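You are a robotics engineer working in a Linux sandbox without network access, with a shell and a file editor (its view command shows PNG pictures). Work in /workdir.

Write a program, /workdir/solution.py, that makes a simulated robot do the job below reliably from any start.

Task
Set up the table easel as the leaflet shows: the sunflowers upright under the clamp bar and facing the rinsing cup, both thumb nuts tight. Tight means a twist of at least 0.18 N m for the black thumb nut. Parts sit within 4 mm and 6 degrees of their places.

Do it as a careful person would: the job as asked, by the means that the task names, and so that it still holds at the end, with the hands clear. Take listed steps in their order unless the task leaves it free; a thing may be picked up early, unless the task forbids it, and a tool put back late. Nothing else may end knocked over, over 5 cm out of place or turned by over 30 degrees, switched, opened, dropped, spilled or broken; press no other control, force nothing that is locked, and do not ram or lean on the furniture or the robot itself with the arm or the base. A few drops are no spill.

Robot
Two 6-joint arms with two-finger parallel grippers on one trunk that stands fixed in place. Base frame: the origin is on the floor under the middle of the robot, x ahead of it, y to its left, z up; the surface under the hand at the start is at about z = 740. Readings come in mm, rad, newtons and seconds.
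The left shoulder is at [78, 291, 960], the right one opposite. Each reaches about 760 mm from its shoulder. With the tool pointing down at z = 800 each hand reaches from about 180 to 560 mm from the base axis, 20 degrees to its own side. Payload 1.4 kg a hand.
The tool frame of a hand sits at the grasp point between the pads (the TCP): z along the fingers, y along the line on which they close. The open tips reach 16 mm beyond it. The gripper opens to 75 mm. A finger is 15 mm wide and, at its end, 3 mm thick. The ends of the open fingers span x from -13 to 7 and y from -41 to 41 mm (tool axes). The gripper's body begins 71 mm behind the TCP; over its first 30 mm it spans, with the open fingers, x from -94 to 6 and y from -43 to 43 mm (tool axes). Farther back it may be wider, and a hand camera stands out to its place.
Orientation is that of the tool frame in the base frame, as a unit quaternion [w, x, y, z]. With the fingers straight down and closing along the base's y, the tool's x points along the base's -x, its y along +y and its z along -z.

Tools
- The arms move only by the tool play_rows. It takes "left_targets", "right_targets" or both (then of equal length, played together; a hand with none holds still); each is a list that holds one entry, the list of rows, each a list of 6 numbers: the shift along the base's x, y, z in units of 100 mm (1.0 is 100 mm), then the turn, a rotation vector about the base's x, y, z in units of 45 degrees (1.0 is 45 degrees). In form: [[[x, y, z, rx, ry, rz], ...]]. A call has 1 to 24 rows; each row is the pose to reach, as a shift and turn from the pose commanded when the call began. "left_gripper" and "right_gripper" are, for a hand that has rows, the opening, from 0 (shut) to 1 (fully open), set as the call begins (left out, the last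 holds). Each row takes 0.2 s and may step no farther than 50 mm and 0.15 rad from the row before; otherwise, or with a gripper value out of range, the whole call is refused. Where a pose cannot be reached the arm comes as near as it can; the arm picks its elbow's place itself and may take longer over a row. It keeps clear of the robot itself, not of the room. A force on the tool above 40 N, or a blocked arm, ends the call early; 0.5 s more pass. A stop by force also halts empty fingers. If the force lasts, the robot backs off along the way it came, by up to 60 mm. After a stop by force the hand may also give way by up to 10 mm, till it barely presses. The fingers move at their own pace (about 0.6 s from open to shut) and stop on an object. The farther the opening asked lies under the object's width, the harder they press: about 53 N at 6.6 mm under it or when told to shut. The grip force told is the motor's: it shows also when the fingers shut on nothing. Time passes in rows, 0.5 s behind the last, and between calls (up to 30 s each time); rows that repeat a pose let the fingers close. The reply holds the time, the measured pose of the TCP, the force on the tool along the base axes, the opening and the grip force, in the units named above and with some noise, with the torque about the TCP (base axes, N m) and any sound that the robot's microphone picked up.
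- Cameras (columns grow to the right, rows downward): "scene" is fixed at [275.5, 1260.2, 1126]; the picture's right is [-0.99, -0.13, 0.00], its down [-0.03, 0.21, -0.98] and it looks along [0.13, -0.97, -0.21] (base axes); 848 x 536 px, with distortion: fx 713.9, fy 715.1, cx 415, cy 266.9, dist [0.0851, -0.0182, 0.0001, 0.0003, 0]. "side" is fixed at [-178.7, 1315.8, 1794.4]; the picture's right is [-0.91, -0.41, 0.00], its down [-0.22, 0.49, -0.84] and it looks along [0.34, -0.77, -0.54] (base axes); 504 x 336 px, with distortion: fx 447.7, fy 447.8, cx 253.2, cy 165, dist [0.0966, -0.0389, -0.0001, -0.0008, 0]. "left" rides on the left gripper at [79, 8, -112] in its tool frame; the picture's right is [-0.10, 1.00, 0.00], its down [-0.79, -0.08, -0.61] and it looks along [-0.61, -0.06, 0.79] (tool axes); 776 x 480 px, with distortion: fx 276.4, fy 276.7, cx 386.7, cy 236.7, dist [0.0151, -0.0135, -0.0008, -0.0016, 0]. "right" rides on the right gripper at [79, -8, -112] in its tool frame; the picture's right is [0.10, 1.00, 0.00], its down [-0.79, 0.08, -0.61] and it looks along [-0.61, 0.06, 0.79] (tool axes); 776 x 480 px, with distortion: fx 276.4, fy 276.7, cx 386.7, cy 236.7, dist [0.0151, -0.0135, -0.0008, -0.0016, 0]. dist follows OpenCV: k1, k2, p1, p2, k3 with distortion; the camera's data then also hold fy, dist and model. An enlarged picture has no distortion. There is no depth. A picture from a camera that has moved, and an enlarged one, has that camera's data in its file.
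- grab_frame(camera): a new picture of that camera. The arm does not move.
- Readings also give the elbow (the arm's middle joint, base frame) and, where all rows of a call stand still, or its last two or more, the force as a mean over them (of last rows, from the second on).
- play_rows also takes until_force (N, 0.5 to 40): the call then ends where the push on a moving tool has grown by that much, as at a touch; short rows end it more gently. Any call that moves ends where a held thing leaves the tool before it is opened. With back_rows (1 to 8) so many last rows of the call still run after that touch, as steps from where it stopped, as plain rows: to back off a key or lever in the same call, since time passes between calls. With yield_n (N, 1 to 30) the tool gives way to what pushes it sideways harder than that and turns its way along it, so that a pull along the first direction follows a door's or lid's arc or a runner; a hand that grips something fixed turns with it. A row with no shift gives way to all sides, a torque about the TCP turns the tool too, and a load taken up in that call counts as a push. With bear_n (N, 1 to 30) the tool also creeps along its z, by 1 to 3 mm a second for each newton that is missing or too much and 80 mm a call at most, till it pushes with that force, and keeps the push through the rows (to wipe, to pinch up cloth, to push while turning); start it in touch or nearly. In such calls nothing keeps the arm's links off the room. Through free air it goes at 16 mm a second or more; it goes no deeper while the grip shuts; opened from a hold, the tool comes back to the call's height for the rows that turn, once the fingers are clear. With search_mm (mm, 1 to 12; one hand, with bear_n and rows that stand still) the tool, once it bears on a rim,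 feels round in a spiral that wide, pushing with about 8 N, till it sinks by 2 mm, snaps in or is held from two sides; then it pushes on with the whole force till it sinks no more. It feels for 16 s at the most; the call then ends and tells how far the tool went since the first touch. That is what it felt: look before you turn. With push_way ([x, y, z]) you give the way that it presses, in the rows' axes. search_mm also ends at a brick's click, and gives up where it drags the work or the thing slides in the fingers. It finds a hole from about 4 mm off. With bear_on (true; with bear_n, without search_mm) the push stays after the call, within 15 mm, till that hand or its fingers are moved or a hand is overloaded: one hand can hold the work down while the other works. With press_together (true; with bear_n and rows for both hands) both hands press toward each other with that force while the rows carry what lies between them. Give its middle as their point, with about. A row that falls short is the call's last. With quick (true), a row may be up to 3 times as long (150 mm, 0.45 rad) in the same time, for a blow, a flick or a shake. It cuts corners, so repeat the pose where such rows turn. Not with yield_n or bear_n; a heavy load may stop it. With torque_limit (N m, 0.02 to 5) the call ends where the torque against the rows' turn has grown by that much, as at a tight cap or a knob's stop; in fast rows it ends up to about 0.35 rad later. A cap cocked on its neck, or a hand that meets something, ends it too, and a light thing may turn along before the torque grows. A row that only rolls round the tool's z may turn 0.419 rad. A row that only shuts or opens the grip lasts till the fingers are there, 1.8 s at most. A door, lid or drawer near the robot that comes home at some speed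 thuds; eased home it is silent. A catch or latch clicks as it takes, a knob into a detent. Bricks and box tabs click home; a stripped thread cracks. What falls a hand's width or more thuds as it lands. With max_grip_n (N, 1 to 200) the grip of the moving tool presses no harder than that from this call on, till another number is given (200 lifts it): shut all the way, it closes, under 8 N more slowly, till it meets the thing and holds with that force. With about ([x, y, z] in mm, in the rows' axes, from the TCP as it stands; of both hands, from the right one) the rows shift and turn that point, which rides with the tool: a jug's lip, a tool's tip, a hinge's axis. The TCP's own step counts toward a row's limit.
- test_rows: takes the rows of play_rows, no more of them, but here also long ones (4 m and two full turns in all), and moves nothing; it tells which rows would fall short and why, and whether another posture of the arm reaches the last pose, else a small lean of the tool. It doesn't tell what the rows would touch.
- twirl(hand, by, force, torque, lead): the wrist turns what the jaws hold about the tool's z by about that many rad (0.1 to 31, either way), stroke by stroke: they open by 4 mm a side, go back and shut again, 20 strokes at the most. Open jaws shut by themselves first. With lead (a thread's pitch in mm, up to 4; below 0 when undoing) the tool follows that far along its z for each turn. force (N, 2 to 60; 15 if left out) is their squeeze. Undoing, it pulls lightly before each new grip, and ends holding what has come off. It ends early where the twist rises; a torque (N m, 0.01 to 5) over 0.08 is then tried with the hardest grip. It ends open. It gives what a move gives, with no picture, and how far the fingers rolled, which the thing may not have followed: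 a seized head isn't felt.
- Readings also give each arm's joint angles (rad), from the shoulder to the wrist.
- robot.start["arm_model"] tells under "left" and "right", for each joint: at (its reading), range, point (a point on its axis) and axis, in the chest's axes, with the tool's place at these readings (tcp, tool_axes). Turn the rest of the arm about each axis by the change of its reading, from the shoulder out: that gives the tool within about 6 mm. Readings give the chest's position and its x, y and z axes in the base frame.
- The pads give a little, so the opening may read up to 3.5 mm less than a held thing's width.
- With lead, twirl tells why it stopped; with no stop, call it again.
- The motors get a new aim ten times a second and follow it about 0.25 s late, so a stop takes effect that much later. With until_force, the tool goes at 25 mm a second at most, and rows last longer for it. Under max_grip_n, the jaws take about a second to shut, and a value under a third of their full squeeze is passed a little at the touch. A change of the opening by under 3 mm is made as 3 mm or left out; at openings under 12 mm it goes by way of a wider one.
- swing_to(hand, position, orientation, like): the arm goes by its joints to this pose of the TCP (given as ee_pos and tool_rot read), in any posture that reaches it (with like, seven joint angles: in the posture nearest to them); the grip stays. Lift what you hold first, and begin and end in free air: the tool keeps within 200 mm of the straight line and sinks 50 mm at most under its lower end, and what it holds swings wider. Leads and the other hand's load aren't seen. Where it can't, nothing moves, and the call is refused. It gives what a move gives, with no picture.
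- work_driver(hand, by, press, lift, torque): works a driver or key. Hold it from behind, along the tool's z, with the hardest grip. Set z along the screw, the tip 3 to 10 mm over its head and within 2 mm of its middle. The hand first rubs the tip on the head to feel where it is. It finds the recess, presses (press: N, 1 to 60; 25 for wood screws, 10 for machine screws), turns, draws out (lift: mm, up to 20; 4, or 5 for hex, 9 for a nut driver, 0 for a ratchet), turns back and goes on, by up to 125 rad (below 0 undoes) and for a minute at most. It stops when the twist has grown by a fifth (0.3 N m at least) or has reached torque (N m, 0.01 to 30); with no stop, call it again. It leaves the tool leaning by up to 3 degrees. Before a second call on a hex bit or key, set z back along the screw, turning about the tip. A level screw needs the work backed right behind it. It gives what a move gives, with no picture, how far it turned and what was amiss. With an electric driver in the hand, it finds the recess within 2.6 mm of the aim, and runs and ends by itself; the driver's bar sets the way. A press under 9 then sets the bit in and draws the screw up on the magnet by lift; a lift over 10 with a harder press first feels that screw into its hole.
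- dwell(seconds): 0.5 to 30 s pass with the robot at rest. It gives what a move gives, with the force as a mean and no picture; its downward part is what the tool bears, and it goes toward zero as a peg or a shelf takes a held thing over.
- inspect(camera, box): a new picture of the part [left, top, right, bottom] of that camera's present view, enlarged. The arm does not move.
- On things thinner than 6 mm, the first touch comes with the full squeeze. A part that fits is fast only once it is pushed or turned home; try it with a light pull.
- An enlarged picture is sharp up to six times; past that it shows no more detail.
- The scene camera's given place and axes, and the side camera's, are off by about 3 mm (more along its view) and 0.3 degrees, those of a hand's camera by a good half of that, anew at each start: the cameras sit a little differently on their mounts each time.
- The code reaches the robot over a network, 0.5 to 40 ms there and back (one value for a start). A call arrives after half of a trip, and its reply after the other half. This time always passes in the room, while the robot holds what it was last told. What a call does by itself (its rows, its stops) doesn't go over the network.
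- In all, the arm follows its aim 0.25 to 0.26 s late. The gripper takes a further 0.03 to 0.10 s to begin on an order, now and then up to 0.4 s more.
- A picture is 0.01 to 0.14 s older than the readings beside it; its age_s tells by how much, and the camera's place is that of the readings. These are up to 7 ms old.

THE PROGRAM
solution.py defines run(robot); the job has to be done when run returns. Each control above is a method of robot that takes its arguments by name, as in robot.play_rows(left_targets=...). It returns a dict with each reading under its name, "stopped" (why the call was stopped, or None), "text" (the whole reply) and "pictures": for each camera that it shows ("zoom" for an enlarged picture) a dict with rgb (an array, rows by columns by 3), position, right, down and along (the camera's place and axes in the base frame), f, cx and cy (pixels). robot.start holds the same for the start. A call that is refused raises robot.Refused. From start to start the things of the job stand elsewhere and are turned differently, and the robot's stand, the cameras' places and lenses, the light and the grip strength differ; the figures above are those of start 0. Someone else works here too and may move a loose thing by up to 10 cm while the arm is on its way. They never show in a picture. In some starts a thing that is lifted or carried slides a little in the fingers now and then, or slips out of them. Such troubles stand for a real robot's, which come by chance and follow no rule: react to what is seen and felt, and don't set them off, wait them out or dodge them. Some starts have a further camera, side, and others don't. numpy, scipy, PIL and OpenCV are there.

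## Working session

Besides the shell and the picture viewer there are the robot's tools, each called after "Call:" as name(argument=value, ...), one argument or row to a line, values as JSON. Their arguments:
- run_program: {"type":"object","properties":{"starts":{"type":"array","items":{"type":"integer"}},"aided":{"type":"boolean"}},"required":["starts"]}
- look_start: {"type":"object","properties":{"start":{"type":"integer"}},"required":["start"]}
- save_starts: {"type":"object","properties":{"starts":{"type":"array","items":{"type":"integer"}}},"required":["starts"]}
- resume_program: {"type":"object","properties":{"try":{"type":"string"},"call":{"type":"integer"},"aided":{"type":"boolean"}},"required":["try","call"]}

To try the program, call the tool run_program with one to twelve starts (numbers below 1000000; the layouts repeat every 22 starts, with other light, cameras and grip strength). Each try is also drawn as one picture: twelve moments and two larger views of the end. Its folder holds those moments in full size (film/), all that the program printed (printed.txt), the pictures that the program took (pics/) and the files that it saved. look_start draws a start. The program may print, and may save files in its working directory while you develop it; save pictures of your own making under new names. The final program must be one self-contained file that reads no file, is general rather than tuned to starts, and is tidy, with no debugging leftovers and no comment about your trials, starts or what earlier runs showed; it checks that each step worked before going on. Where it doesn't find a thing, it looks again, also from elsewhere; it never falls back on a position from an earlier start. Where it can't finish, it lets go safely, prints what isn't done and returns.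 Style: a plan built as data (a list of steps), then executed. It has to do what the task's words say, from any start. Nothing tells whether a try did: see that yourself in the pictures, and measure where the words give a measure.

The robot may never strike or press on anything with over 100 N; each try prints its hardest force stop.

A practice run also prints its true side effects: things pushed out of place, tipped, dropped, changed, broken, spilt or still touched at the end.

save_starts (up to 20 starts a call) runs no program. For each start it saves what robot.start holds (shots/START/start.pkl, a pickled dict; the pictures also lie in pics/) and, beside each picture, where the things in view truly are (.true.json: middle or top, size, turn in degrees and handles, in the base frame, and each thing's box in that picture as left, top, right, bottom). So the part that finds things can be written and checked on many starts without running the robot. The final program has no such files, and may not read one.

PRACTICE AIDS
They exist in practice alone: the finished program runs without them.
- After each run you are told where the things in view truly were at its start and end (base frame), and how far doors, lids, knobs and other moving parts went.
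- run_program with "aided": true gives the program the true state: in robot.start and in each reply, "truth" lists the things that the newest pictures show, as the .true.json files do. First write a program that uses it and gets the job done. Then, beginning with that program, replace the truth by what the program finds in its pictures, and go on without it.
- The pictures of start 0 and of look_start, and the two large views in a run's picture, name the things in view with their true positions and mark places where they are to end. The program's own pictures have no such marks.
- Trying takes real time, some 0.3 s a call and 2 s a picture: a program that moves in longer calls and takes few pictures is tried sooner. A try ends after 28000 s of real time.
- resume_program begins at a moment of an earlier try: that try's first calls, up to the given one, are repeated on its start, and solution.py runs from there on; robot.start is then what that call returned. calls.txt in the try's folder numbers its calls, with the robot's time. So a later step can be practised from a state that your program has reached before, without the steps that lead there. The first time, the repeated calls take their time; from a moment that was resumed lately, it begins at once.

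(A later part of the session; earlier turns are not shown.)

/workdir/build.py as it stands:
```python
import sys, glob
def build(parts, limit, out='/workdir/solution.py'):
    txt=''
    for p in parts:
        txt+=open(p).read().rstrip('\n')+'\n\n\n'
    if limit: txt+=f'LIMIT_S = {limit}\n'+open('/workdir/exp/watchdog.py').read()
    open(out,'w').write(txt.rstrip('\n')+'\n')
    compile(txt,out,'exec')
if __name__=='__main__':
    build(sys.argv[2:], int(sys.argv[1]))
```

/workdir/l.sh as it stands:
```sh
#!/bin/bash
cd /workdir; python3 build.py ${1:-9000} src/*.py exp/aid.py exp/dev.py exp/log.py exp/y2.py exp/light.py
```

```bash
cd /workdir; ./l.sh 11000; export OMP_NUM_THREADS=1 OPENBLAS_NUM_THREADS=1; timeout 560 python3 mock.py 1 9 2>&1 | tail -30
```

```text
done | 0 setbacks []
1 567 2945 88
done | 0 setbacks []
9 542 2803 62
```

Call:
run_program(
  starts=[60,61,62,63,64,65,66,67,68,69,70,71],
)

```text
start 60: the program ran to its end; ended at 1017 s after 866 calls; force stops 0; side effects: none; picture: runs/041_start60/film.png
truly, at the start (base frame, mm): easel foot middle [472.0, -86.0, 760.0], turned -99.0 degrees; easel upright middle [341.0, 77.0, 747.0], turned -88.0 degrees; easel upright middle [454.0, 139.0, 747.0], turned -86.0 degrees; easel ledge middle [277.0, -188.0, 753.0], turned -88.0 degrees; sunflower canvas middle [485.0, -357.0, 811.0], turned -101.0 degrees; dark clamp bar middle [322.0, -450.0, 749.0], turned -68.0 degrees; easel head bar middle [294.0, 279.0, 747.0], turned 115.0 degrees; rinsing cup middle [416.0, 326.0, 765.0], turned -120.0 degrees; black thumb nut middle [657.0, 289.0, 747.0], turned 120.0 degrees; black thumb nut middle [572.0, 196.0, 747.0], turned 70.0 degrees; canvas block middle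 [485.0, -357.0, 749.0], turned -101.0 degrees
truly, at the end (base frame, mm): easel foot middle [441.0, -51.0, 760.0], turned -89.0 degrees; easel upright middle [467.0, -110.0, 873.0], turned -89.0 degrees; easel upright middle [464.0, 9.0, 873.0], turned -89.0 degrees; easel ledge middle [455.0, -51.0, 819.0], turned -89.0 degrees; sunflower canvas middle [443.0, -53.0, 883.0], turned -89.0 degrees; dark clamp bar middle [453.0, -51.0, 949.0], turned -89.0 degrees; easel head bar middle [465.0, -50.0, 987.0], turned -89.0 degrees; rinsing cup middle [392.0, -53.0, 771.0], turned -117.0 degrees; black thumb nut middle [464.0, 9.0, 1001.0], turned 87.0 degrees; black thumb nut middle [466.0, -110.0, 1001.0], turned 7.0 degrees; black rim ring middle [320.0, 750.0, 748.0], turned -90.0 degrees; canvas block middle [482.0, -357.0, 749.0], turned -102.0 degrees
done | 1 setbacks ['put the head bar on the studs: the head is not where it was expected']

start 61: the program ran to its end; ended at 1143 s after 956 calls; force stops 0; side effects: none; picture: runs/041_start61/film.png
truly, at the start (base frame, mm): easel foot middle [492.0, -147.0, 760.0], turned -111.0 degrees; easel upright middle [438.0, 32.0, 747.0], turned -89.0 degrees; easel upright middle [472.0, 128.0, 747.0], turned -68.0 degrees; easel ledge middle [370.0, -417.0, 753.0], turned 52.0 degrees; sunflower canvas middle [531.0, -471.0, 811.0], turned -87.0 degrees; dark clamp bar middle [295.0, -214.0, 749.0], turned -101.0 degrees; easel head bar middle [367.0, 351.0, 747.0], turned 176.0 degrees; rinsing cup middle [642.0, 310.0, 765.0], turned -104.0 degrees; black thumb nut middle [488.0, 265.0, 747.0], turned -29.0 degrees; black thumb nut middle [330.0, -79.0, 747.0], turned -78.0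 degrees; black rim ring middle [320.0, 700.0, 748.0], turned -90.0 degrees
truly, at the end (base frame, mm): easel foot middle [474.0, -149.0, 760.0], turned -149.0 degrees; easel upright middle [435.0, -200.0, 874.0], turned -149.0 degrees; easel upright middle [538.0, -139.0, 874.0], turned -149.0 degrees; easel ledge middle [481.0, -160.0, 819.0], turned -149.0 degrees; sunflower canvas middle [477.0, -149.0, 883.0], turned -149.0 degrees; dark clamp bar middle [480.0, -159.0, 949.0], turned -149.0 degrees; easel head bar middle [485.0, -169.0, 987.0], turned 30.0 degrees; rinsing cup middle [449.0, -107.0, 771.0], turned -162.0 degrees; black thumb nut middle [434.0, -199.0, 1001.0], turned 81.0 degrees; black thumb nut middle [537.0, -138.0, 1001.0], turned -94.0 degrees; black rim ring middle [320.0, 700.0, 748.0], turned -90.0 degrees; canvas block middle [530.0, -471.0, 749.0], turned -87.0 degrees
done | 2 setbacks ['d the canvas in the ledge: the canvas sits 4 mm and 2 degrees off its place', 'slide the clamp bar onto the canvas: the clamp is not where it was expected']

start 62: the program ran to its end; ended at 1016 s after 864 calls; force stops 0; side effects: none; picture: runs/041_start62/film.png
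truly, at the start (base frame, mm): easel foot middle [551.0, -60.0, 760.0], turned -71.0 degrees; easel upright middle [404.0, 120.0, 747.0], turned -88.0 degrees; easel upright middle [479.0, 189.0, 747.0], turned -95.0 degrees; easel ledge middle [327.0, -175.0, 753.0], turned -73.0 degrees; sunflower canvas middle [575.0, -368.0, 811.0], turned -107.0 degrees; dark clamp bar middle [390.0, -473.0, 749.0], turned 138.0 degrees; easel head bar middle [616.0, 291.0, 747.0], turned 31.0 degrees; rinsing cup middle [465.0, 266.0, 765.0], turned -174.0 degrees; black thumb nut middle [295.0, 350.0, 747.0], turned 28.0 degrees; black thumb nut middle [386.0, 298.0, 747.0], turned -177.0 degrees
truly, at the end (base frame, mm): easel foot middle [462.0, -40.0, 760.0], turned -87.0 degrees; easel upright middle [489.0, -98.0, 873.0], turned -87.0 degrees; easel upright middle [483.0, 21.0, 873.0], turned -87.0 degrees; easel ledge middle [475.0, -39.0, 819.0], turned -87.0 degrees; sunflower canvas middle [464.0, -40.0, 883.0], turned -87.0 degrees; dark clamp bar middle [474.0, -39.0, 949.0], turned -87.0 degrees; easel head bar middle [485.0, -38.0, 987.0], turned -88.0 degrees; rinsing cup middle [412.0, -43.0, 771.0], turned -174.0 degrees; black thumb nut middle [489.0, -98.0, 1001.0], turned -66.0 degrees; black thumb nut middle [483.0, 21.0, 1001.0], turned -136.0 degrees; black rim ring middle [370.0, 800.0, 748.0], turned -90.0 degrees
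done | 1 setbacks ['tighten the second thumb nut: the foot has been moved']

start 63: the program ran to its end; ended at 1203 s after 961 calls; force stops 0; side effects: none; picture: runs/041_start63/film.png
truly, at the start (base frame, mm): easel foot middle [429.0, -243.0, 760.0], turned 11.0 degrees; easel upright middle [447.0, -22.0, 747.0], turned -95.0 degrees; easel upright middle [485.0, 61.0, 747.0], turned -87.0 degrees; easel ledge middle [364.0, -522.0, 753.0], turned -85.0 degrees; sunflower canvas middle [649.0, -394.0, 811.0], turned -83.0 degrees; dark clamp bar middle [476.0, -449.0, 749.0], turned 87.0 degrees; easel head bar middle [610.0, -144.0, 747.0], turned -88.0 degrees; rinsing cup middle [646.0, 230.0, 765.0], turned -27.0 degrees; black thumb nut middle [347.0, 244.0, 747.0], turned 118.0 degrees; black thumb nut middle [373.0, 125.0, 747.0], turned 0.0 degrees; canvas block middle [649.0, -394.0, 749.0], turned -83.0 degrees
truly, at the end (base frame, mm): easel foot middle [388.0, -67.0, 760.0], turned 87.0 degrees; easel upright middle [364.0, -6.0, 874.0], turned -92.0 degrees; easel upright middle [359.0, -125.0, 874.0], turned -92.0 degrees; easel ledge middle [373.0, -66.0, 819.0], turned 87.0 degrees; sunflower canvas middle [383.0, -67.0, 883.0], turned 88.0 degrees; dark clamp bar middle [373.0, -66.0, 949.0], turned 87.0 degrees; easel head bar middle [360.0, -66.0, 987.0], turned -92.0 degrees; rinsing cup middle [437.0, -70.0, 771.0], turned -151.0 degrees; black thumb nut middle [358.0, -125.0, 1001.0], turned 106.0 degrees; black thumb nut middle [363.0, -7.0, 1001.0], turned 49.0 degrees; black rim ring middle [420.0, 650.0, 748.0], turned -90.0 degrees
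done | 0 setbacks []

start 64: the program ran to its end; ended at 1065 s after 879 calls; force stops 0; side effects: none; picture: runs/041_start64/film.png
truly, at the start (base frame, mm): easel foot middle [401.0, -168.0, 760.0], turned -50.0 degrees; easel upright middle [382.0, 39.0, 747.0], turned -89.0 degrees; easel upright middle [429.0, 109.0, 747.0], turned -92.0 degrees; easel ledge middle [292.0, -480.0, 753.0], turned -87.0 degrees; sunflower canvas middle [462.0, -445.0, 811.0], turned -91.0 degrees; dark clamp bar middle [383.0, -426.0, 749.0], turned -89.0 degrees; easel head bar middle [322.0, 187.0, 747.0], turned -170.0 degrees; rinsing cup middle [389.0, 291.0, 765.0], turned 48.0 degrees; black thumb nut middle [568.0, 194.0, 747.0], turned -29.0 degrees; black thumb nut middle [692.0, 154.0, 747.0], turned 110.0 degrees; canvas block middle [462.0, -445.0, 749.0], turned -91.0 degrees
truly, at the end (base frame, mm): easel foot middle [402.0, -166.0, 760.0], turned -52.0 degrees; easel upright middle [385.0, -104.0, 873.0], turned -52.0 degrees; easel upright middle [459.0, -197.0, 873.0], turned -52.0 degrees; easel ledge middle [413.0, -157.0, 819.0], turned -52.0 degrees; sunflower canvas middle [404.0, -164.0, 883.0], turned -52.0 degrees; dark clamp bar middle [412.0, -158.0, 949.0], turned -52.0 degrees; easel head bar middle [421.0, -151.0, 987.0], turned 128.0 degrees; rinsing cup middle [363.0, -196.0, 771.0], turned 38.0 degrees; black thumb nut middle [385.0, -104.0, 1001.0], turned -69.0 degrees; black thumb nut middle [458.0, -197.0, 1001.0], turned -55.0 degrees; black rim ring middle [320.0, 700.0, 748.0], turned -90.0 degrees; canvas block middle [460.0, -445.0, 749.0], turned -91.0 degrees
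done | 0 setbacks []

start 65: the program ran to its end; ended at 1188 s after 982 calls; force stops 0; side effects: none; picture: runs/041_start65/film.png
truly, at the start (base frame, mm): easel foot middle [483.0, -152.0, 760.0], turned 118.0 degrees; easel upright middle [517.0, 23.0, 747.0], turned -88.0 degrees; easel upright middle [449.0, 85.0, 747.0], turned -90.0 degrees; easel ledge middle [304.0, -456.0, 753.0], turned -87.0 degrees; sunflower canvas middle [571.0, -423.0, 811.0], turned -130.0 degrees; dark clamp bar middle [424.0, -426.0, 749.0], turned -82.0 degrees; easel head bar middle [517.0, 186.0, 747.0], turned -177.0 degrees; rinsing cup middle [655.0, 281.0, 765.0], turned 35.0 degrees; black thumb nut middle [342.0, 299.0, 747.0], turned -44.0 degrees; black thumb nut middle [587.0, 136.0, 747.0], turned 63.0 degrees; black rim ring middle [370.0, 700.0, 748.0], turned -90.0 degrees
truly, at the end (base frame, mm): easel foot middle [416.0, -154.0, 760.0], turned -105.0 degrees; easel upright middle [424.0, -218.0, 873.0], turned -105.0 degrees; easel upright middle [455.0, -103.0, 873.0], turned -105.0 degrees; easel ledge middle [429.0, -158.0, 819.0], turned -105.0 degrees; sunflower canvas middle [418.0, -154.0, 883.0], turned -105.0 degrees; dark clamp bar middle [428.0, -158.0, 949.0], turned -105.0 degrees; easel head bar middle [439.0, -161.0, 987.0], turned 75.0 degrees; rinsing cup middle [368.0, -142.0, 771.0], turned 19.0 degrees; black thumb nut middle [455.0, -103.0, 1001.0], turned -20.0 degrees; black thumb nut middle [424.0, -218.0, 1001.0], turned -171.0 degrees; black rim ring middle [370.0, 700.0, 748.0], turned -90.0 degrees
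done | 1 setbacks ['tighten the second thumb nut: the foot has been moved']

start 66: the program ran to its end; ended at 1105 s after 874 calls; force stops 0; side effects: none; picture: runs/041_start66/film.png
truly, at the start (base frame, mm): easel foot middle [542.0, -96.0, 760.0], turned -98.0 degrees; easel upright middle [417.0, 58.0, 747.0], turned -92.0 degrees; easel upright middle [513.0, 146.0, 747.0], turned -99.0 degrees; easel ledge middle [311.0, -426.0, 753.0], turned 90.0 degrees; sunflower canvas middle [433.0, -385.0, 811.0], turned -106.0 degrees; dark clamp bar middle [351.0, -131.0, 749.0], turned -60.0 degrees; easel head bar middle [441.0, 364.0, 747.0], turned 48.0 degrees; rinsing cup middle [423.0, 242.0, 765.0], turned -160.0 degrees; black thumb nut middle [305.0, 150.0, 747.0], turned -152.0 degrees; black thumb nut middle [296.0, 233.0, 747.0], turned 144.0 degrees; canvas block middle [433.0, -385.0, 749.0], turned -106.0 degrees
truly, at the end (base frame, mm): easel foot middle [419.0, 32.0, 760.0], turned -60.0 degrees; easel upright middle [470.0, -8.0, 873.0], turned -60.0 degrees; easel upright middle [411.0, 96.0, 873.0], turned -60.0 degrees; easel ledge middle [431.0, 38.0, 819.0], turned -60.0 degrees; sunflower canvas middle [421.0, 32.0, 883.0], turned -60.0 degrees; dark clamp bar middle [430.0, 38.0, 949.0], turned -60.0 degrees; easel head bar middle [439.0, 43.0, 987.0], turned -61.0 degrees; rinsing cup middle [375.0, 7.0, 771.0], turned -136.0 degrees; black thumb nut middle [469.0, -8.0, 1001.0], turned -99.0 degrees; black thumb nut middle [410.0, 95.0, 1001.0], turned 167.0 degrees; canvas block middle [414.0, -373.0, 749.0], turned -110.0 degrees; black rim ring middle [370.0, 750.0, 748.0], turned -90.0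 degrees
done | 0 setbacks []

start 67: the program ran to its end; ended at 1107 s after 877 calls; force stops 0; side effects: none; picture: runs/041_start67/film.png
truly, at the start (base frame, mm): easel foot middle [450.0, -96.0, 760.0], turned 176.0 degrees; easel upright middle [411.0, 91.0, 747.0], turned -73.0 degrees; easel upright middle [411.0, 197.0, 747.0], turned -87.0 degrees; easel ledge middle [688.0, -363.0, 753.0], turned -62.0 degrees; sunflower canvas middle [538.0, -328.0, 811.0], turned -93.0 degrees; dark clamp bar middle [421.0, -351.0, 749.0], turned -119.0 degrees; easel head bar middle [527.0, 380.0, 747.0], turned -60.0 degrees; rinsing cup middle [598.0, 200.0, 765.0], turned 103.0 degrees; black thumb nut middle [317.0, 276.0, 747.0], turned 73.0 degrees; black thumb nut middle [639.0, -1.0, 747.0], turned -106.0 degrees; canvas block middle [538.0, -328.0, 749.0], turned -93.0 degrees
truly, at the end (base frame, mm): easel foot middle [436.0, 83.0, 760.0], turned -154.0 degrees; easel upright middle [393.0, 35.0, 874.0], turned -154.0 degrees; easel upright middle [501.0, 87.0, 874.0], turned -154.0 degrees; easel ledge middle [442.0, 71.0, 819.0], turned -154.0 degrees; sunflower canvas middle [438.0, 82.0, 883.0], turned -155.0 degrees; dark clamp bar middle [441.0, 73.0, 949.0], turned -154.0 degrees; easel head bar middle [446.0, 62.0, 987.0], turned 25.0 degrees; rinsing cup middle [416.0, 128.0, 771.0], turned 38.0 degrees; black thumb nut middle [500.0, 88.0, 1001.0], turned 137.0 degrees; black thumb nut middle [393.0, 36.0, 1001.0], turned -100.0 degrees; black rim ring middle [370.0, 800.0, 748.0], turned -90.0 degrees; canvas block middle [537.0, -328.0, 749.0], turned -92.0 degrees
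done | 0 setbacks []

start 68: the program ran to its end; ended at 1029 s after 849 calls; force stops 0; side effects: none; picture: runs/041_start68/film.png
truly, at the start (base frame, mm): easel foot middle [522.0, 47.0, 760.0], turned 175.0 degrees; easel upright middle [490.0, 182.0, 747.0], turned -94.0 degrees; easel upright middle [490.0, 280.0, 747.0], turned -92.0 degrees; easel ledge middle [354.0, -253.0, 753.0], turned -95.0 degrees; sunflower canvas middle [609.0, -300.0, 811.0], turned -123.0 degrees; dark clamp bar middle [467.0, -321.0, 749.0], turned 86.0 degrees; easel head bar middle [497.0, 490.0, 747.0], turned 162.0 degrees; rinsing cup middle [364.0, 381.0, 765.0], turned 77.0 degrees; black thumb nut middle [708.0, 233.0, 747.0], turned 80.0 degrees; black thumb nut middle [321.0, 201.0, 747.0], turned 146.0 degrees
truly, at the end (base frame, mm): easel foot middle [436.0, -6.0, 760.0], turned -92.0 degrees; easel upright middle [459.0, -66.0, 873.0], turned -92.0 degrees; easel upright middle [462.0, 53.0, 873.0], turned -91.0 degrees; easel ledge middle [450.0, -7.0, 819.0], turned -92.0 degrees; sunflower canvas middle [438.0, -6.0, 883.0], turned -92.0 degrees; dark clamp bar middle [448.0, -6.0, 949.0], turned -92.0 degrees; easel head bar middle [459.0, -7.0, 987.0], turned 88.0 degrees; rinsing cup middle [386.0, -5.0, 771.0], turned 33.0 degrees; black thumb nut middle [458.0, -66.0, 1001.0], turned 44.0 degrees; black thumb nut middle [462.0, 53.0, 1001.0], turned -161.0 degrees
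done | 0 setbacks []

start 69: the program ran to its end; ended at 1124 s after 932 calls; force stops 0; side effects: none; picture: runs/041_start69/film.png
truly, at the start (base frame, mm): easel foot middle [549.0, -142.0, 760.0], turned -48.0 degrees; easel upright middle [543.0, 31.0, 747.0], turned -90.0 degrees; easel upright middle [499.0, 85.0, 747.0], turned -90.0 degrees; easel ledge middle [480.0, -529.0, 753.0], turned -94.0 degrees; sunflower canvas middle [611.0, -476.0, 811.0], turned -116.0 degrees; dark clamp bar middle [416.0, -352.0, 749.0], turned -168.0 degrees; easel head bar middle [561.0, 183.0, 747.0], turned -178.0 degrees; rinsing cup middle [527.0, 308.0, 765.0], turned 27.0 degrees; black thumb nut middle [375.0, -91.0, 747.0], turned -25.0 degrees; black thumb nut middle [345.0, 158.0, 747.0], turned -137.0 degrees
truly, at the end (base frame, mm): easel foot middle [466.0, -172.0, 760.0], turned -118.0 degrees; easel upright middle [460.0, -236.0, 873.0], turned -118.0 degrees; easel upright middle [516.0, -132.0, 873.0], turned -118.0 degrees; easel ledge middle [478.0, -179.0, 819.0], turned -118.0 degrees; sunflower canvas middle [468.0, -174.0, 883.0], turned -118.0 degrees; dark clamp bar middle [477.0, -178.0, 949.0], turned -118.0 degrees; easel head bar middle [487.0, -184.0, 987.0], turned -118.0 degrees; rinsing cup middle [422.0, -148.0, 771.0], turned 2.0 degrees; black thumb nut middle [459.0, -236.0, 1001.0], turned 31.0 degrees; black thumb nut middle [515.0, -131.0, 1001.0], turned 130.0 degrees; black rim ring middle [420.0, 700.0, 748.0], turned -90.0 degrees
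done | 1 setbacks ['slide the ledge down the uprights: the ledge is not where it was expected']

start 70: the program ran to its end; ended at 1074 s after 887 calls; force stops 0; side effects: none; picture: runs/041_start70/film.png
truly, at the start (base frame, mm): easel foot middle [559.0, -167.0, 760.0], turned -106.0 degrees; easel upright middle [489.0, 2.0, 747.0], turned -92.0 degrees; easel upright middle [539.0, 78.0, 747.0], turned -102.0 degrees; easel ledge middle [379.0, -381.0, 753.0], turned -78.0 degrees; sunflower canvas middle [651.0, -453.0, 811.0], turned -98.0 degrees; dark clamp bar middle [513.0, -417.0, 749.0], turned 60.0 degrees; easel head bar middle [445.0, 159.0, 747.0], turned -170.0 degrees; rinsing cup middle [444.0, 244.0, 765.0], turned 6.0 degrees; black thumb nut middle [396.0, -126.0, 747.0], turned -47.0 degrees; black thumb nut middle [634.0, 346.0, 747.0], turned 92.0 degrees; black rim ring middle [420.0, 700.0, 748.0], turned -90.0 degrees
truly, at the end (base frame, mm): easel foot middle [500.0, -216.0, 760.0], turned -163.0 degrees; easel upright middle [564.0, -221.0, 874.0], turned -162.0 degrees; easel upright middle [451.0, -256.0, 874.0], turned -162.0 degrees; easel ledge middle [504.0, -229.0, 819.0], turned -163.0 degrees; sunflower canvas middle [503.0, -217.0, 883.0], turned -163.0 degrees; dark clamp bar middle [504.0, -227.0, 949.0], turned -163.0 degrees; easel head bar middle [507.0, -238.0, 987.0], turned -163.0 degrees; rinsing cup middle [486.0, -168.0, 771.0], turned -51.0 degrees; black thumb nut middle [564.0, -220.0, 1001.0], turned 22.0 degrees; black thumb nut middle [451.0, -255.0, 1001.0], turned 27.0 degrees; black rim ring middle [420.0, 700.0, 748.0], turned -90.0 degrees
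done | 0 setbacks []

start 71: the program ran to its end; ended at 1095 s after 858 calls; force stops 0; side effects: none; picture: runs/041_start71/film.png
truly, at the start (base frame, mm): easel foot middle [441.0, -90.0, 760.0], turned 174.0 degrees; easel upright middle [433.0, 66.0, 747.0], turned -102.0 degrees; easel upright middle [511.0, 156.0, 747.0], turned -83.0 degrees; easel ledge middle [312.0, -341.0, 753.0], turned 86.0 degrees; sunflower canvas middle [583.0, -333.0, 811.0], turned -113.0 degrees; dark clamp bar middle [433.0, -291.0, 749.0], turned 118.0 degrees; easel head bar middle [416.0, 250.0, 747.0], turned 19.0 degrees; rinsing cup middle [566.0, 329.0, 765.0], turned 174.0 degrees; black thumb nut middle [317.0, 393.0, 747.0], turned 122.0 degrees; black thumb nut middle [283.0, 308.0, 747.0], turned 92.0 degrees; canvas block middle [583.0, -333.0, 749.0], turned -113.0 degrees
truly, at the end (base frame, mm): easel foot middle [443.0, -98.0, 760.0], turned 180.0 degrees; easel upright middle [383.0, -122.0, 874.0], turned -180.0 degrees; easel upright middle [503.0, -123.0, 874.0], turned -180.0 degrees; easel ledge middle [443.0, -112.0, 819.0], turned 180.0 degrees; sunflower canvas middle [443.0, -100.0, 883.0], turned 180.0 degrees; dark clamp bar middle [443.0, -110.0, 949.0], turned 180.0 degrees; easel head bar middle [442.0, -121.0, 987.0], turned 0.0 degrees; rinsing cup middle [444.0, -49.0, 771.0], turned 85.0 degrees; black thumb nut middle [383.0, -121.0, 1001.0], turned 5.0 degrees; black thumb nut middle [503.0, -122.0, 1001.0], turned 34.0 degrees; black rim ring middle [370.0, 800.0, 748.0], turned -90.0 degrees
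done | 0 setbacks []
```

```bash
cd /workdir; cp -r src src_041; python3 build.py 0 src/*.py; cp solution.py final_041.py; cat src/g_grasps.py src/h_plan.py
```

```text
# ---------------------------------------------------------------- grasps and seats

PAD = np.array([-1.0, 0.0, 8.0])
Grasps = namedtuple("Grasps", "poses widths worth")
Seat = namedtuple("Seat", "pose mouths bases")


def turns_of(count):
    return np.array([pose(R=rot(EZ * 2 * math.pi * k / count)) for k in range(count)])


SYMMETRY = {kind: turns_of(dict(post=2, head=2, cup=24, nut=24).get(kind, 1)) for kind in SHAPES}
# The turns in which each kind rests on the table: as it is laid out, and then after a fall.
UPRIGHT, BACKWARD, FORWARD, INVERTED = 0 * EX, -math.pi / 2 * EX, math.pi / 2 * EX, math.pi * EX
EDGEWAYS = (math.pi / 2 + math.atan(4 / (POST_TOP - SHOULDER))) * EY
RESTS = dict(foot=[UPRIGHT], post=[BACKWARD, EDGEWAYS], ledge=[UPRIGHT, BACKWARD, FORWARD],
             clamp=[UPRIGHT, BACKWARD, FORWARD], head=[UPRIGHT, BACKWARD], nut=[UPRIGHT, BACKWARD, INVERTED],
             cup=[UPRIGHT, BACKWARD, INVERTED], block=[UPRIGHT], canvas=[UPRIGHT])
# How the flat wooden parts are taken across their length: the middle and width of the grip, the height of the
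# fingertips, the places along the length, and the distance from the middle that costs one point of worth.
CROSSWISE = dict(foot=(0, 44, 21, (0, 30, 60, 95), 90), ledge=(-11, 50, 4, (0, 30, 86, 96), 250),
                 clamp=(-12, 52, 3, (0, 25, 50, 70), 200), head=(0, 24, 2.5, (0, 30, 72), 200))


def grounded(part, T):
    """A part's pose, raised or lowered until its lowest corner is on the table."""
    return shifted(T, (TABLE - apply(T, part.shape.corners)[:, 2].min()) * EZ)


def levelled(part, T):
    """A part's pose, tipped about its middle into the nearest way in which it rests on the table."""
    ups = np.vstack([SYMMETRY[part.kind][:, :3, :3] @ rot(turn)[2] for turn in RESTS[part.kind]]) @ T[:3, :3].T
    up = ups[ups[:, 2].argmax()]
    turn = np.cross(up, EZ) / np.sinc(math.acos(min(up[2], 1.0)) / math.pi)
    return grounded(part, turned(T, turn, apply(T, part.shape.middle)))


def surface(part, T, point):
    """The point on a part's top that lies straight over a point within it."""
    column = point + np.outer(np.arange(40.0, 0.0, -0.25), EZ)
    inside = np.any([solid.distance(apply(inv(T), column)) < 0.1 for solid in part.shape.solids], axis=0)
    return column[inside.argmax()]


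def grasp_pose(point, closing, down, lean):
    along = rot(closing * lean) @ down
    return pose(point, np.column_stack([np.cross(closing, along), closing, along])) @ pose(-PAD)


def build_grasps(kind):
    """Tool poses in a part's frame, as an array [grasp, symmetry], with their widths and how good they are."""
    found = []

    def add(point, closing, down, leans, width, worth, lift=True, sides=(1, -1)):
        for lean in np.array(leans) * DEG:
            rise = -down * 8.0 * (abs(math.cos(lean)) + abs(math.sin(lean))) * lift
            for side in sides:
                tool = grasp_pose(point + rise, side * closing, down, side * lean)
                found.append((tool, width, worth - 0.3 * lean ** 2))

    leans = (-52, -46, -38, -28, -15, 0, 15, 28, 38, 46, 52)
    if kind == "post":
        for z in (45, 80, 105, 135, 170, 205):
            width = 26 if z < SHOULDER else 18
            add(np.array([0, 4.5, z]), EX, EY, (-30, -20, -10, 0, 10, 20, 35, 48), width, -abs(z - 90) / 200)
        for z in (80, 105, 135, 170):
            add(np.array([5.5, 0, z]), -EY, EX, (-30, -15, 0, 15, 30, 45), 14, -1.0 - abs(z - 90) / 200)
    elif kind == "nut":
        add(3.0 * EZ, EY, -EZ, leans, 28, 0.0, sides=(1,))
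        for x, lean in ((2.0, -48.5), (-2.0, 40.5)):
            add(np.array([x, 0.0, 10.5]), EY, EZ, (lean,), 28, 0.0, sides=(1,))
    elif kind == "cup":
        add(24.0 * EZ, EY, -EZ, leans, 48, 0.0, sides=(1,))
        add(32.0 * EZ, EY, -EZ, (-61, -58, -55, 46, 52, 58, 64), 48, -0.2, sides=(1,))
        add(25.0 * EZ, EY, -EZ, (-130, -110, -90, -72, 76, 90, 110, 130), 48, 0.0, lift=False, sides=(1,))
    elif kind == "canvas":
        leans = (-52, -46, -38, -28, -20, -10, 0, 10, 20, 28, 38, 46, 52)
        for x in (-30, -15, 0, 15, 30):
            add(np.array([x, 0, 118.0]), EY, -EZ, leans, 15, -abs(x) / 200, lift=False)
        for x, z, some in ((83, 118, (15, 28, 40, 52, 62, 72, 82, 92)), (83, 85, (62, 72, 82, 92))):
            for s in (1, -1):
                add(np.array([s * x, 0.0, z]), EY, -EZ, s * np.array(some), 15, -0.2, lift=False)
    else:
        middle, width, floor, spots, arm = CROSSWISE[kind]
        height, sides = SHAPES[kind].hi[2], (1,) if kind == "head" else (1, -1)
        for x in sorted({sign * spot for spot in spots for sign in (1, -1)}):
            add(np.array([x, middle, floor]), EY, -EZ, leans, width, -abs(x) / arm, sides=sides)
        for x in (-30, 0, 30) if kind != "foot" else ():
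            add(np.array([x, middle, height / 2]), EY, -EZ, leans[2:-2:2], width, -2.0 - abs(x) / arm, sides=sides)
            for s in sides:
                point = np.array([x, middle - s * (width / 2 - 19), height / 2])
                add(point, EZ, s * EY, (-35, 0, 35), height, -1.0 - abs(x) / arm)
    poses, widths, worth = (np.array(column) for column in zip(*found))
    return Grasps(SYMMETRY[kind] @ poses[:, None], widths, worth)


GRASPS = {kind: build_grasps(kind) for kind in ("foot", "post", "ledge", "canvas", "clamp", "head", "nut", "cup")}


def build_seats():
    """Where each part belongs in the foot's frame, what it rests on, and the openings on its way down.

    An opening is given by the part's height above its place as it gets there, and by the play (mm) that it has.
    """
    base, posts = BEAM_TOP - MORTISE, ("post1", "post2")
    canvas, top, tip = base + SHOULDER + 26 - LEDGE_GROOVE, base + POST_TOP, base + STUD_TOP
    rows = dict(post1=((-POST_X, 0, base), [(BEAM_TOP, 0.5)], ("foot",)),
                post2=((POST_X, 0, base), [(BEAM_TOP, 0.5)], ("foot",)),
                ledge=((0, 0, base + SHOULDER), [(tip, 2.5), (top, 0.5)], posts),
                canvas=((0, GROOVE_Y, canvas), [(canvas + LEDGE_GROOVE, 0.7)], ("ledge",)),
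                clamp=((0, 0, canvas + 130 - CLAMP_GROOVE), [(tip, 2.5), (top, 0.5), (canvas + 130, None)], posts),
                head=((0, 0, top), [(tip, 0.6)], posts),
                nut1=((-POST_X, 0, top + 14), [(tip, 0.5)], posts[:1]),
                nut2=((POST_X, 0, top + 14), [(tip, 0.5)], posts[1:]),
                cup=((0, RECESS_Y, PLATE_TOP - RECESS), [(PLATE_TOP, 0.7)], ("foot",)))
    return {name: Seat(pose(place), [(z - place[2], play) for z, play in mouths], bases)
            for name, (place, mouths, bases) in rows.items()}


SEATS = build_seats()
# ---------------------------------------------------------------- choosing grasps and places

Hold = namedtuple("Hold", "hand index tool width tilt score")
Carry = namedtuple("Carry", "part hold spot score")
Haul = namedtuple("Haul", "part hand tools end score")
LIFT, HOVER = 40.0, 14.0                           # mm over the table, and over the opening that a part goes into
GAPE, SNUG = 20.0, 14.0                            # mm wider than a part that the fingers open, and so at the easel
NOTCH, FIRST_STROKE, GOOD_STROKE = 15 * DEG, 4, 7  # strokes on a nut are counted in notches
NONE, HAUL_COST, TILT_COST = -np.inf, 4.0, 6.4     # scores are 0 at best, and NONE where there is no way
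UPRIGHT_BONUS = 2.0
FINGERTIPS = np.array([(x, y, 16.0) for x in (-9, 7) for y in (-3.5, 3.5)])


def relay_cost(part):
    """How bad it is to put a part down on its way; the canvas would have to stand on its narrow edge."""
    return 9.0 if part.kind == "canvas" else 2.2


def best_of(*moves):
    return max(filter(None, moves), key=lambda move: move.score, default=None)


def only(part, hold):
    return (np.arange(len(GRASPS[part.kind].worth)) == hold.index)[:, None]


def rests(part, T):
    """How a part that lies as T may be put down: the same way, or nearer to upright if it has fallen over."""
    others = [grounded(part, pose(R=rot(turn))) for turn in RESTS[part.kind]]
    return [levelled(part, T)] + [rest for rest in others if rest[2, 2] > T[2, 2] + 0.5]


def tilts(part):
    return np.array((0, 7, -7, 13, -13, 19, -19, 25, -25) if part.kind == "canvas" else (0,)) * DEG


def headroom(tilt):
    """How much higher a tipped canvas has to be lifted, since its block tips up with it."""
    return 65.0 * abs(tilt)


def backoff(T, distance):
    """Tool poses drawn back from a grasp, along the fingers and upward."""
    B, closing = T.copy(), T[..., :3, 1]
    B[..., :3, 3] += distance * unit(0.6 * (EZ - closing * closing[..., 2:]) - T[..., :3, 2])
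    return B


def ease(room):
    """A score for a posture's distance from the arm's limits."""
    return np.where(room > 0.025, np.log(np.clip(room / 0.3, 0.02, 1.0)), NONE)


def roominess(gaps):
    return np.where(gaps > 1.5, 0.6 * np.log(np.clip(gaps / 5.5, 0.02, 1.0)), NONE)


def over_stroke(scores, notches):
    """For each turn of a round grasp: the worst score on a clockwise stroke of so many notches from there."""
    return np.min([np.roll(scores, k, axis=-1) for k in range(notches + 1)], axis=0)


def rocked(T, tools, tilt):
    """Grasps that meet a standing part at a slant, and the same once the part has been tipped to suit them."""
    pads, R = apply(tools.reshape(-1, 4, 4), PAD[None])[:, 0], rot(T[:3, 0] * tilt)
    first = pose(R=R) @ tools.reshape(-1, 4, 4)
    first[:, :3, 3] += pads - pads @ R.T
    return first.reshape(tools.shape), turned(np.eye(4), T[:3, 0] * tilt, T[:3, 3]) @ tools


def dragged(T, tip, pivot, step, count):
    """The poses of a part that is dragged by one point, step by step, while it swings about another."""
    poses, pivot = [T], apply(inv(T), pivot)
    for k in range(count):
        before, after = (apply(poses[-1], pivot) - tip - j * step for j in (k, k + 1))
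        swing = np.cross(unit(before), unit(after))[2] * EZ
        poses.append(turned(shifted(poses[-1], step), swing, tip + (k + 1) * step))
    return np.array(poses)


def varied(poses, scores, count):
    """Up to so many poses on the table, the best first, leaving out those much like an earlier one."""
    scores = scores.copy()
    for _ in range(count):
        if scores.max(initial=NONE) == NONE:
            return
        T = poses[scores.argmax()]
        yield T
        near = np.abs(poses[:, :2, 3] - T[:2, 3]).max(1) < 35
        scores[near & ((poses[:, :3, :3] * T[:3, :3]).sum((1, 2)) > 2.85)] = NONE


class FloorPlan:
    """The table from above: for each point, how far it is from the nearest thing and from the known rim."""

    CELL, CORNER, SIZE = 4.0, np.array([100.0, -800.0]), (400, 230)

    def __init__(self, scene, rim):
        free, table = np.ones(self.SIZE, np.uint8), np.zeros(self.SIZE, np.uint8)
        for part, T in scene.items():
            for solid in part.shape.solids:
                cv2.fillConvexPoly(free, cv2.convexHull(self.cells(apply(T, solid.corners))), 0)
        cv2.fillConvexPoly(table, cv2.convexHull(self.cells(rim)), 1)
        self.free = cv2.distanceTransform(free, cv2.DIST_L2, 5) * self.CELL
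        self.outside = cv2.distanceTransform(1 - table, cv2.DIST_L2, 5) * self.CELL

    def cells(self, P):
        cells = np.rint((P[..., :2] - self.CORNER) / self.CELL)
        return np.clip(cells, 0, np.array(self.SIZE[::-1]) - 1).astype(np.int32)

    def room(self, shape, poses, overhang=0.0):
        """The gap around a part for an array of poses; negative where it may not be on the table."""
        i, j = np.moveaxis(self.cells(apply(poses, shape.skin[::1 + len(shape.skin) // 400])), -1, 0)
        return np.where(self.outside[j, i].max(1) > overhang, -1.0, self.free[j, i].min(1))


class Planner:
    """Chooses grasps and moves; `whim` varies the choice after failed tries."""

    def __init__(self, world):
        self.world, self.rim, self.whim = world, None, 0.0
        self.fits = {name: self.fitting_grasps(name) for name in SEATS}

    def scene(self, *without):
        """The poses of all that stands on the table, but for these parts and what sits on them."""
        world = self.world
        return {part: world.place(part) for part in world.present()
                if not world.carrier(part) and part not in without and part.parent not in without}

    def assembled(self, site, name):
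        """The easel at a site, as it stands before the named part goes on."""
        parts, names = self.world.parts, list(SEATS)
        return {parts["foot"]: site, **{parts[n]: site @ SEATS[n].pose for n in names[:names.index(name)]}}

    def fitting_grasps(self, name):
        """Which grasps leave the hand clear of the easel as the part goes on."""
        part, seat, site = self.world.parts[name], SEATS[name], flat_pose(0, 0, 0)
        grasps, scene = GRASPS[part.kind], self.assembled(site, name)
        gaps = np.zeros(grasps.poses.shape[:2])
        for width in np.unique(grasps.widths):
            tools = (site @ seat.pose @ grasps.poses[grasps.widths == width]).reshape(-1, 4, 4)
            space = Space(self.world, "left", width + GAPE / 2, scene=scene, alone=True, trunk=False)
            gaps[grasps.widths == width] = space.hand_clearance(tools).reshape(-1, gaps.shape[1])
        return gaps > 1.5

    def holds(self, hand, part, T, scene, rise=LIFT, among=True, tilt=0.0, gape=GAPE):
        """Scores [grasp, symmetry] for taking hold of a part at T and raising it, or for the reverse.

        Less room will do once the part is in hand, or after failed tries.
        """
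        grasps, daring = GRASPS[part.kind], float(bool(self.whim or self.world.carrier(part)))
        (tools, gripped), rise = rocked(T, T @ grasps.poses, tilt), rise + headroom(tilt)
        stages = [tools, backoff(tools, 25.0), backoff(tools, 55.0),
                  shifted(gripped, rise / 2 * EZ), shifted(gripped, rise * EZ)]
        q = self.world.joints(hand, np.array(stages))
        scores = np.where(among, ease(slack(q).min(0) + 0.02 * daring), NONE)
        for width in np.unique(grasps.widths):
            gaps = np.full(scores.shape, 40.0)
            around = Space(self.world, hand, min(width + gape, 75.0), scene={**scene, part: T}, alone=True)
            lifting = Space(self.world, hand, width, scene=scene, alone=True)
            for postures, space in zip(q, [around] * 3 + [lifting] * 2):
                left = (scores > NONE) & (gaps > 1.5) & (grasps.widths == width)[:, None]
                if left.any():
                    gaps[left] = np.minimum(gaps[left], space.clearance(postures[left]) + daring)
            scores = scores + roominess(gaps)
        return scores - DICE.uniform(0.0, self.whim, (len(scores), 1))

    def seat_scores(self, hand, part, site, scene, among):
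        """Scores [grasp, symmetry] for putting the part in its place."""
        seat, scene = SEATS[part.name], {**scene, **self.assembled(site, part.name)}
        rise, among = seat.mouths[0][0] + HOVER, self.fits[part.name] & among
        scores = self.holds(hand, part, site @ seat.pose, scene, rise, among, gape=SNUG)
        return (over_stroke(scores, FIRST_STROKE) if part.kind == "nut" else scores) + GRASPS[part.kind].worth[:, None]

    def uses(self, part, site, scene):
        """For each hand: what each grasp that the part offers on the table is good for at its place."""
        T = self.world.place(part)
        offered = np.any([self.lying(part, rest) == 0 for rest in [T, *rests(part, T)]], axis=0)[:, None]
        return {hand: self.seat_scores(hand, part, site, scene, offered).max(1) for hand in SIDE}

    def picks(self, hand, part, T, scene):
        """For each grasp, the best score for picking a part up by it."""
        return np.max([self.holds(hand, part, T, scene, tilt=tilt).max(1) - TILT_COST * abs(tilt)
                       for tilt in tilts(part)], axis=0)

    def best_hold(self, part, T, scene, uses):
        """The best way to pick a part up, given for each hand what each grasp is good for."""
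        grasps, best = GRASPS[part.kind], None
        for tilt in tilts(part):
            for hand, use in uses.items():
                use = use - TILT_COST * abs(tilt)
                if use.max() > (best.score if best else NONE):
                    scores = self.holds(hand, part, T, scene, among=(use > NONE)[:, None], tilt=tilt) + use[:, None]
                    g, k = np.unravel_index(scores.argmax(), scores.shape)
                    if scores[g, k] > (best.score if best else NONE):
                        best = Hold(hand, g, grasps.poses[g, k], grasps.widths[g], tilt, scores[g, k])
        return best

    def transfer(self, part, site, scene):
        """The first move in getting a part to its place, if any; it scores less where the place is barely in reach."""
        T, uses = self.world.place(part), self.uses(part, site, scene)
        access = max(use.max() for use in uses.values())
        if access == NONE:
            return None
        move = (self.carry(part, T, scene, uses)
                or best_of(self.clearing(part, T, scene, uses), self.haul(part, T, scene, uses)))
        return move and move._replace(score=move.score + 2.5 * min(access + 1.5, 0.0))

    def carry(self, part, T, scene, uses):
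        """How to pick a part up, and where on the table to put it first (None: it goes straight to its place)."""
        hold = self.best_hold(part, T, scene, uses)
        straight = hold and Carry(part, hold, None, hold.score)
        if hold and hold.score > max(use.max() for use in uses.values()) - relay_cost(part):
            return straight
        return best_of(straight, next(self.relays(part, T, scene, uses), None))

    def clearing(self, part, T, scene, uses):
        """A Carry that takes one of the later parts out of this one's way."""
        names, parts = list(SEATS), self.world.parts
        for other in sorted((parts[name] for name in names[names.index(part.name) + 1:]), key=relay_cost):
            rest = {p: place for p, place in scene.items() if p is not other}
            near = other.sure and other in scene and np.linalg.norm((scene[other] - T)[:3, 3]) < 400
            if near and self.carry(part, T, rest, uses):
                anyhow = dict.fromkeys(SIDE, GRASPS[other.kind].worth)
                for move in self.relays(other, scene[other], {**rest, part: T}, anyhow):
                    onward = self.carry(part, T, {**rest, other: move.spot}, uses)
                    if onward:
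                        return move._replace(score=move.score + onward.score)
        return None

    def regrip(self, part, seat, scene):
        """A hold on a part that is on its way down to its seat, by which to take it there."""
        grasps, T = GRASPS[part.kind], self.world.place(part)
        scores = np.array([sum(self.holds(hand, part, place, scene, 10.0, gape=SNUG) for place in (T, seat))
                           for hand in SIDE]) + grasps.worth[:, None]
        if scores.max() == NONE:
            return None
        h, g, k = np.unravel_index(scores.argmax(), scores.shape)
        return Hold(list(SIDE)[h], g, grasps.poses[g, k], grasps.widths[g], 0.0, scores.max())

    def stroke(self, part, height):
        """The hold from which a nut is turned best, and how far (rad) it can be turned clockwise from there."""
        grasps, lengths, site = GRASPS["nut"], range(2, 14), self.world.place(self.world.parts["foot"])
        seat = site @ shifted(SEATS[part.name].pose, height * EZ)
        scene = {**self.scene(part), **self.assembled(site, part.name)}
        scores = np.array([self.holds(hand, part, seat, scene, 1.0, gape=SNUG) for hand in SIDE])
        runs = np.array([over_stroke(scores, n) + 2.0 * math.log(n) for n in lengths]) + grasps.worth[:, None]
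        if runs.max() == NONE:
            raise Setback("neither hand can turn the nut")
        n, h, g, k = np.unravel_index(runs.argmax(), runs.shape)
        return Hold(list(SIDE)[h], g, grasps.poses[g, k], grasps.widths[g], 0.0, runs.max()), lengths[n] * NOTCH

    def aside(self, hold, part):
        """A free spot on the table where a held part can be put down as it lay."""
        scene, grasps = self.scene(), GRASPS[part.kind]
        spots, room = self.spots(part, part.rest, scene)
        room = room + ease(slack(self.world.joints(hold.hand, spots[:, None] @ grasps.poses[hold.index]))).max(1)
        for spot in spots[np.argsort(-room)[:20]]:
            if self.holds(hold.hand, part, spot, scene, among=only(part, hold)).max() > NONE:
                return spot
        return part.rest

    def spots(self, part, rest, *scenes):
        """Free poses on the table for a part that lies as in `rest`, and a score for the room around each."""
        rest = levelled(part, rest)
        turns = (0,) if part.kind in ("nut", "cup") and abs(rest[2, 2]) > 0.7 else range(0, 360, 20)
        poses = np.array([flat_pose(x, y, a * DEG)
                          for x in range(300, 600, 30) for y in range(-420, 421, 30) for a in turns])
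        poses = poses @ shifted(rest, -np.r_[apply(rest, part.shape.middle)[:2], TABLE])
        room = np.min([FloorPlan(scene, self.rim).room(part.shape, poses, overhang=12.0) for scene in scenes], axis=0)
        return poses[room > 18], np.log(np.minimum(room[room > 18] / 70, 1.0))

    def reach(self, part, poses, scores):
        """For an array of a part's poses: the best that the joints make of the grasps, given each hand's scores."""
        grasps, legs = GRASPS[part.kind], [np.full(len(poses), NONE)]
        for hand, score in scores.items():
            for g in np.argsort(-score)[:min(16, (score > NONE).sum())]:
                legs.append(ease(slack(self.world.joints(hand, poses[:, None] @ grasps.poses[g]))).max(1) + score[g])
        return np.max(legs, axis=0)

    def lying(self, part, T):
        """For each grasp: 0 if the hand stays clear of the table in it, else NONE."""
        space, tools = Space(self.world, "left", 50.0, scene={}, alone=True, trunk=False), T @ GRASPS[part.kind].poses
        return np.where(space.hand_clearance(tools.reshape(-1, 4, 4)).reshape(len(tools), -1).max(1) > 1.5, 0.0, NONE)

    def relays(self, part, T, scene, uses, later=None):
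        """Carries, the likeliest first, to spots from which the part can go to its place, now or in a later scene."""
        worth, options = GRASPS[part.kind].worth, []
        picks = {hand: self.picks(hand, part, T, scene) + worth for hand in SIDE}
        for rest in rests(part, T):
            (spots, guess), lying = self.spots(part, rest, scene, *[later] if later else []), self.lying(part, rest)
            for scores in (picks, uses):
                guess += self.reach(part, spots, {hand: score + lying for hand, score in scores.items()})
            options.append((spots, guess + UPRIGHT_BONUS * rest[2, 2]))
        for spot in varied(*map(np.concatenate, zip(*options)), 25):
            onward = self.best_hold(part, spot, later or scene, uses)
            first = onward and self.best_hold(part, T, scene, {
                hand: self.holds(hand, part, spot, scene, among=(picks[hand] > NONE)[:, None]).max(1) + worth
                for hand in SIDE})
            if first:
                yield Carry(part, first, spot, min(first.score, onward.score) - relay_cost(part))

    def haul(self, part, T, scene, uses):
        """How a fingertip can press on one end of a long part and drag it to where it can be picked up."""
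        if part.kind in ("canvas", "nut", "cup"):
            return None
        shape, plan, options = part.shape, FloorPlan(scene, self.rim), []
        sizes, middle, flat = shape.hi - shape.lo, apply(T, shape.middle), levelled(part, T)
        along, close = T[:3, sizes.argmax()] * sizes.max(), min(plan.room(shape, T[None], 99.0)[0], 8.0)
        for end in (along, -along):
            tip = surface(part, T, middle + 0.35 * end)
            for step in turns_of(18)[:, :3, 0] * 10.0:
                way = dragged(flat, tip, middle - 0.25 * end, step, 15)
                free = np.cumprod(plan.room(shape, way, overhang=15.0) >= close).sum() * (unit(end) @ unit(step) > -0.4)
                options += [(tip + np.outer(range(n), step), way[n - 1]) for n in (5, 8, 12, 16) if n <= free]
        if not options:
            return None
        ends, tools = np.array([end for _, end in options]), GRASPS[part.kind].poses[self.lying(part, flat) == 0]
        lengths = np.array([len(tips) for tips, _ in options])
        guess = np.log(np.clip(plan.room(shape, ends, 15.0) / 50, 0.05, 1.0)) - lengths / 20
        guess += np.max([ease(slack(self.world.joints(hand, ends[:, None] @ tools[:, k]))).max(1)
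                         for hand in SIDE for k in range(tools.shape[1])], axis=0)
        for k in np.argsort(-guess)[:min(40, (guess > NONE).sum())]:
            hand, tools = self.stroking(options[k][0], {**scene, part: T})
            onward = hand and self.carry(part, ends[k], scene, uses)
            if onward:
                return Haul(part, hand, tools, ends[k], onward.score - HAUL_COST)
        return None

    def stroking(self, tips, scene):
        """The hand, and its poses, in which the shut fingers' lowest corner best goes through these points."""
        best = NONE, None, None
        for hand in SIDE:
            out, space = tips[0] - arm_base(hand), Space(self.world, hand, 0.0, scene=scene, alone=True)
            bearing = math.atan2(out[1], out[0])
            turns = np.array([pose(R=tool_axes(bearing + heading * DEG, lean * DEG) @ rot(EZ * roll * DEG))
                              for heading in range(-60, 61, 20) for lean in (10, 20, 30, 39, 47)
                              for roll in (0, -45, 45, -90, 90)])
            corners = apply(turns, FINGERTIPS)
            turns[:, :3, 3] = -corners[np.arange(len(turns)), corners[..., 2].argmin(1)]
            tools = np.array([shifted(turns, tip) for tip in tips])
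            checked = np.concatenate([shifted(tools[::3], 5 * EZ), shifted(tools[[0, -1]], LIFT * EZ)])
            q = self.world.joints(hand, checked)
            scores = ease(slack(q).min(0)) - turns[:, 2, 2] - 0.2 * np.abs(q[0, :, 5])
            for postures in q:
                left = scores > best[0]
                if left.any():
                    scores[left] += roominess(space.clearance(postures[left]) - 2.5)
            if scores.max() > best[0]:
                best = scores.max(), hand, tools[:, scores.argmax()]
        return best[1:]
```

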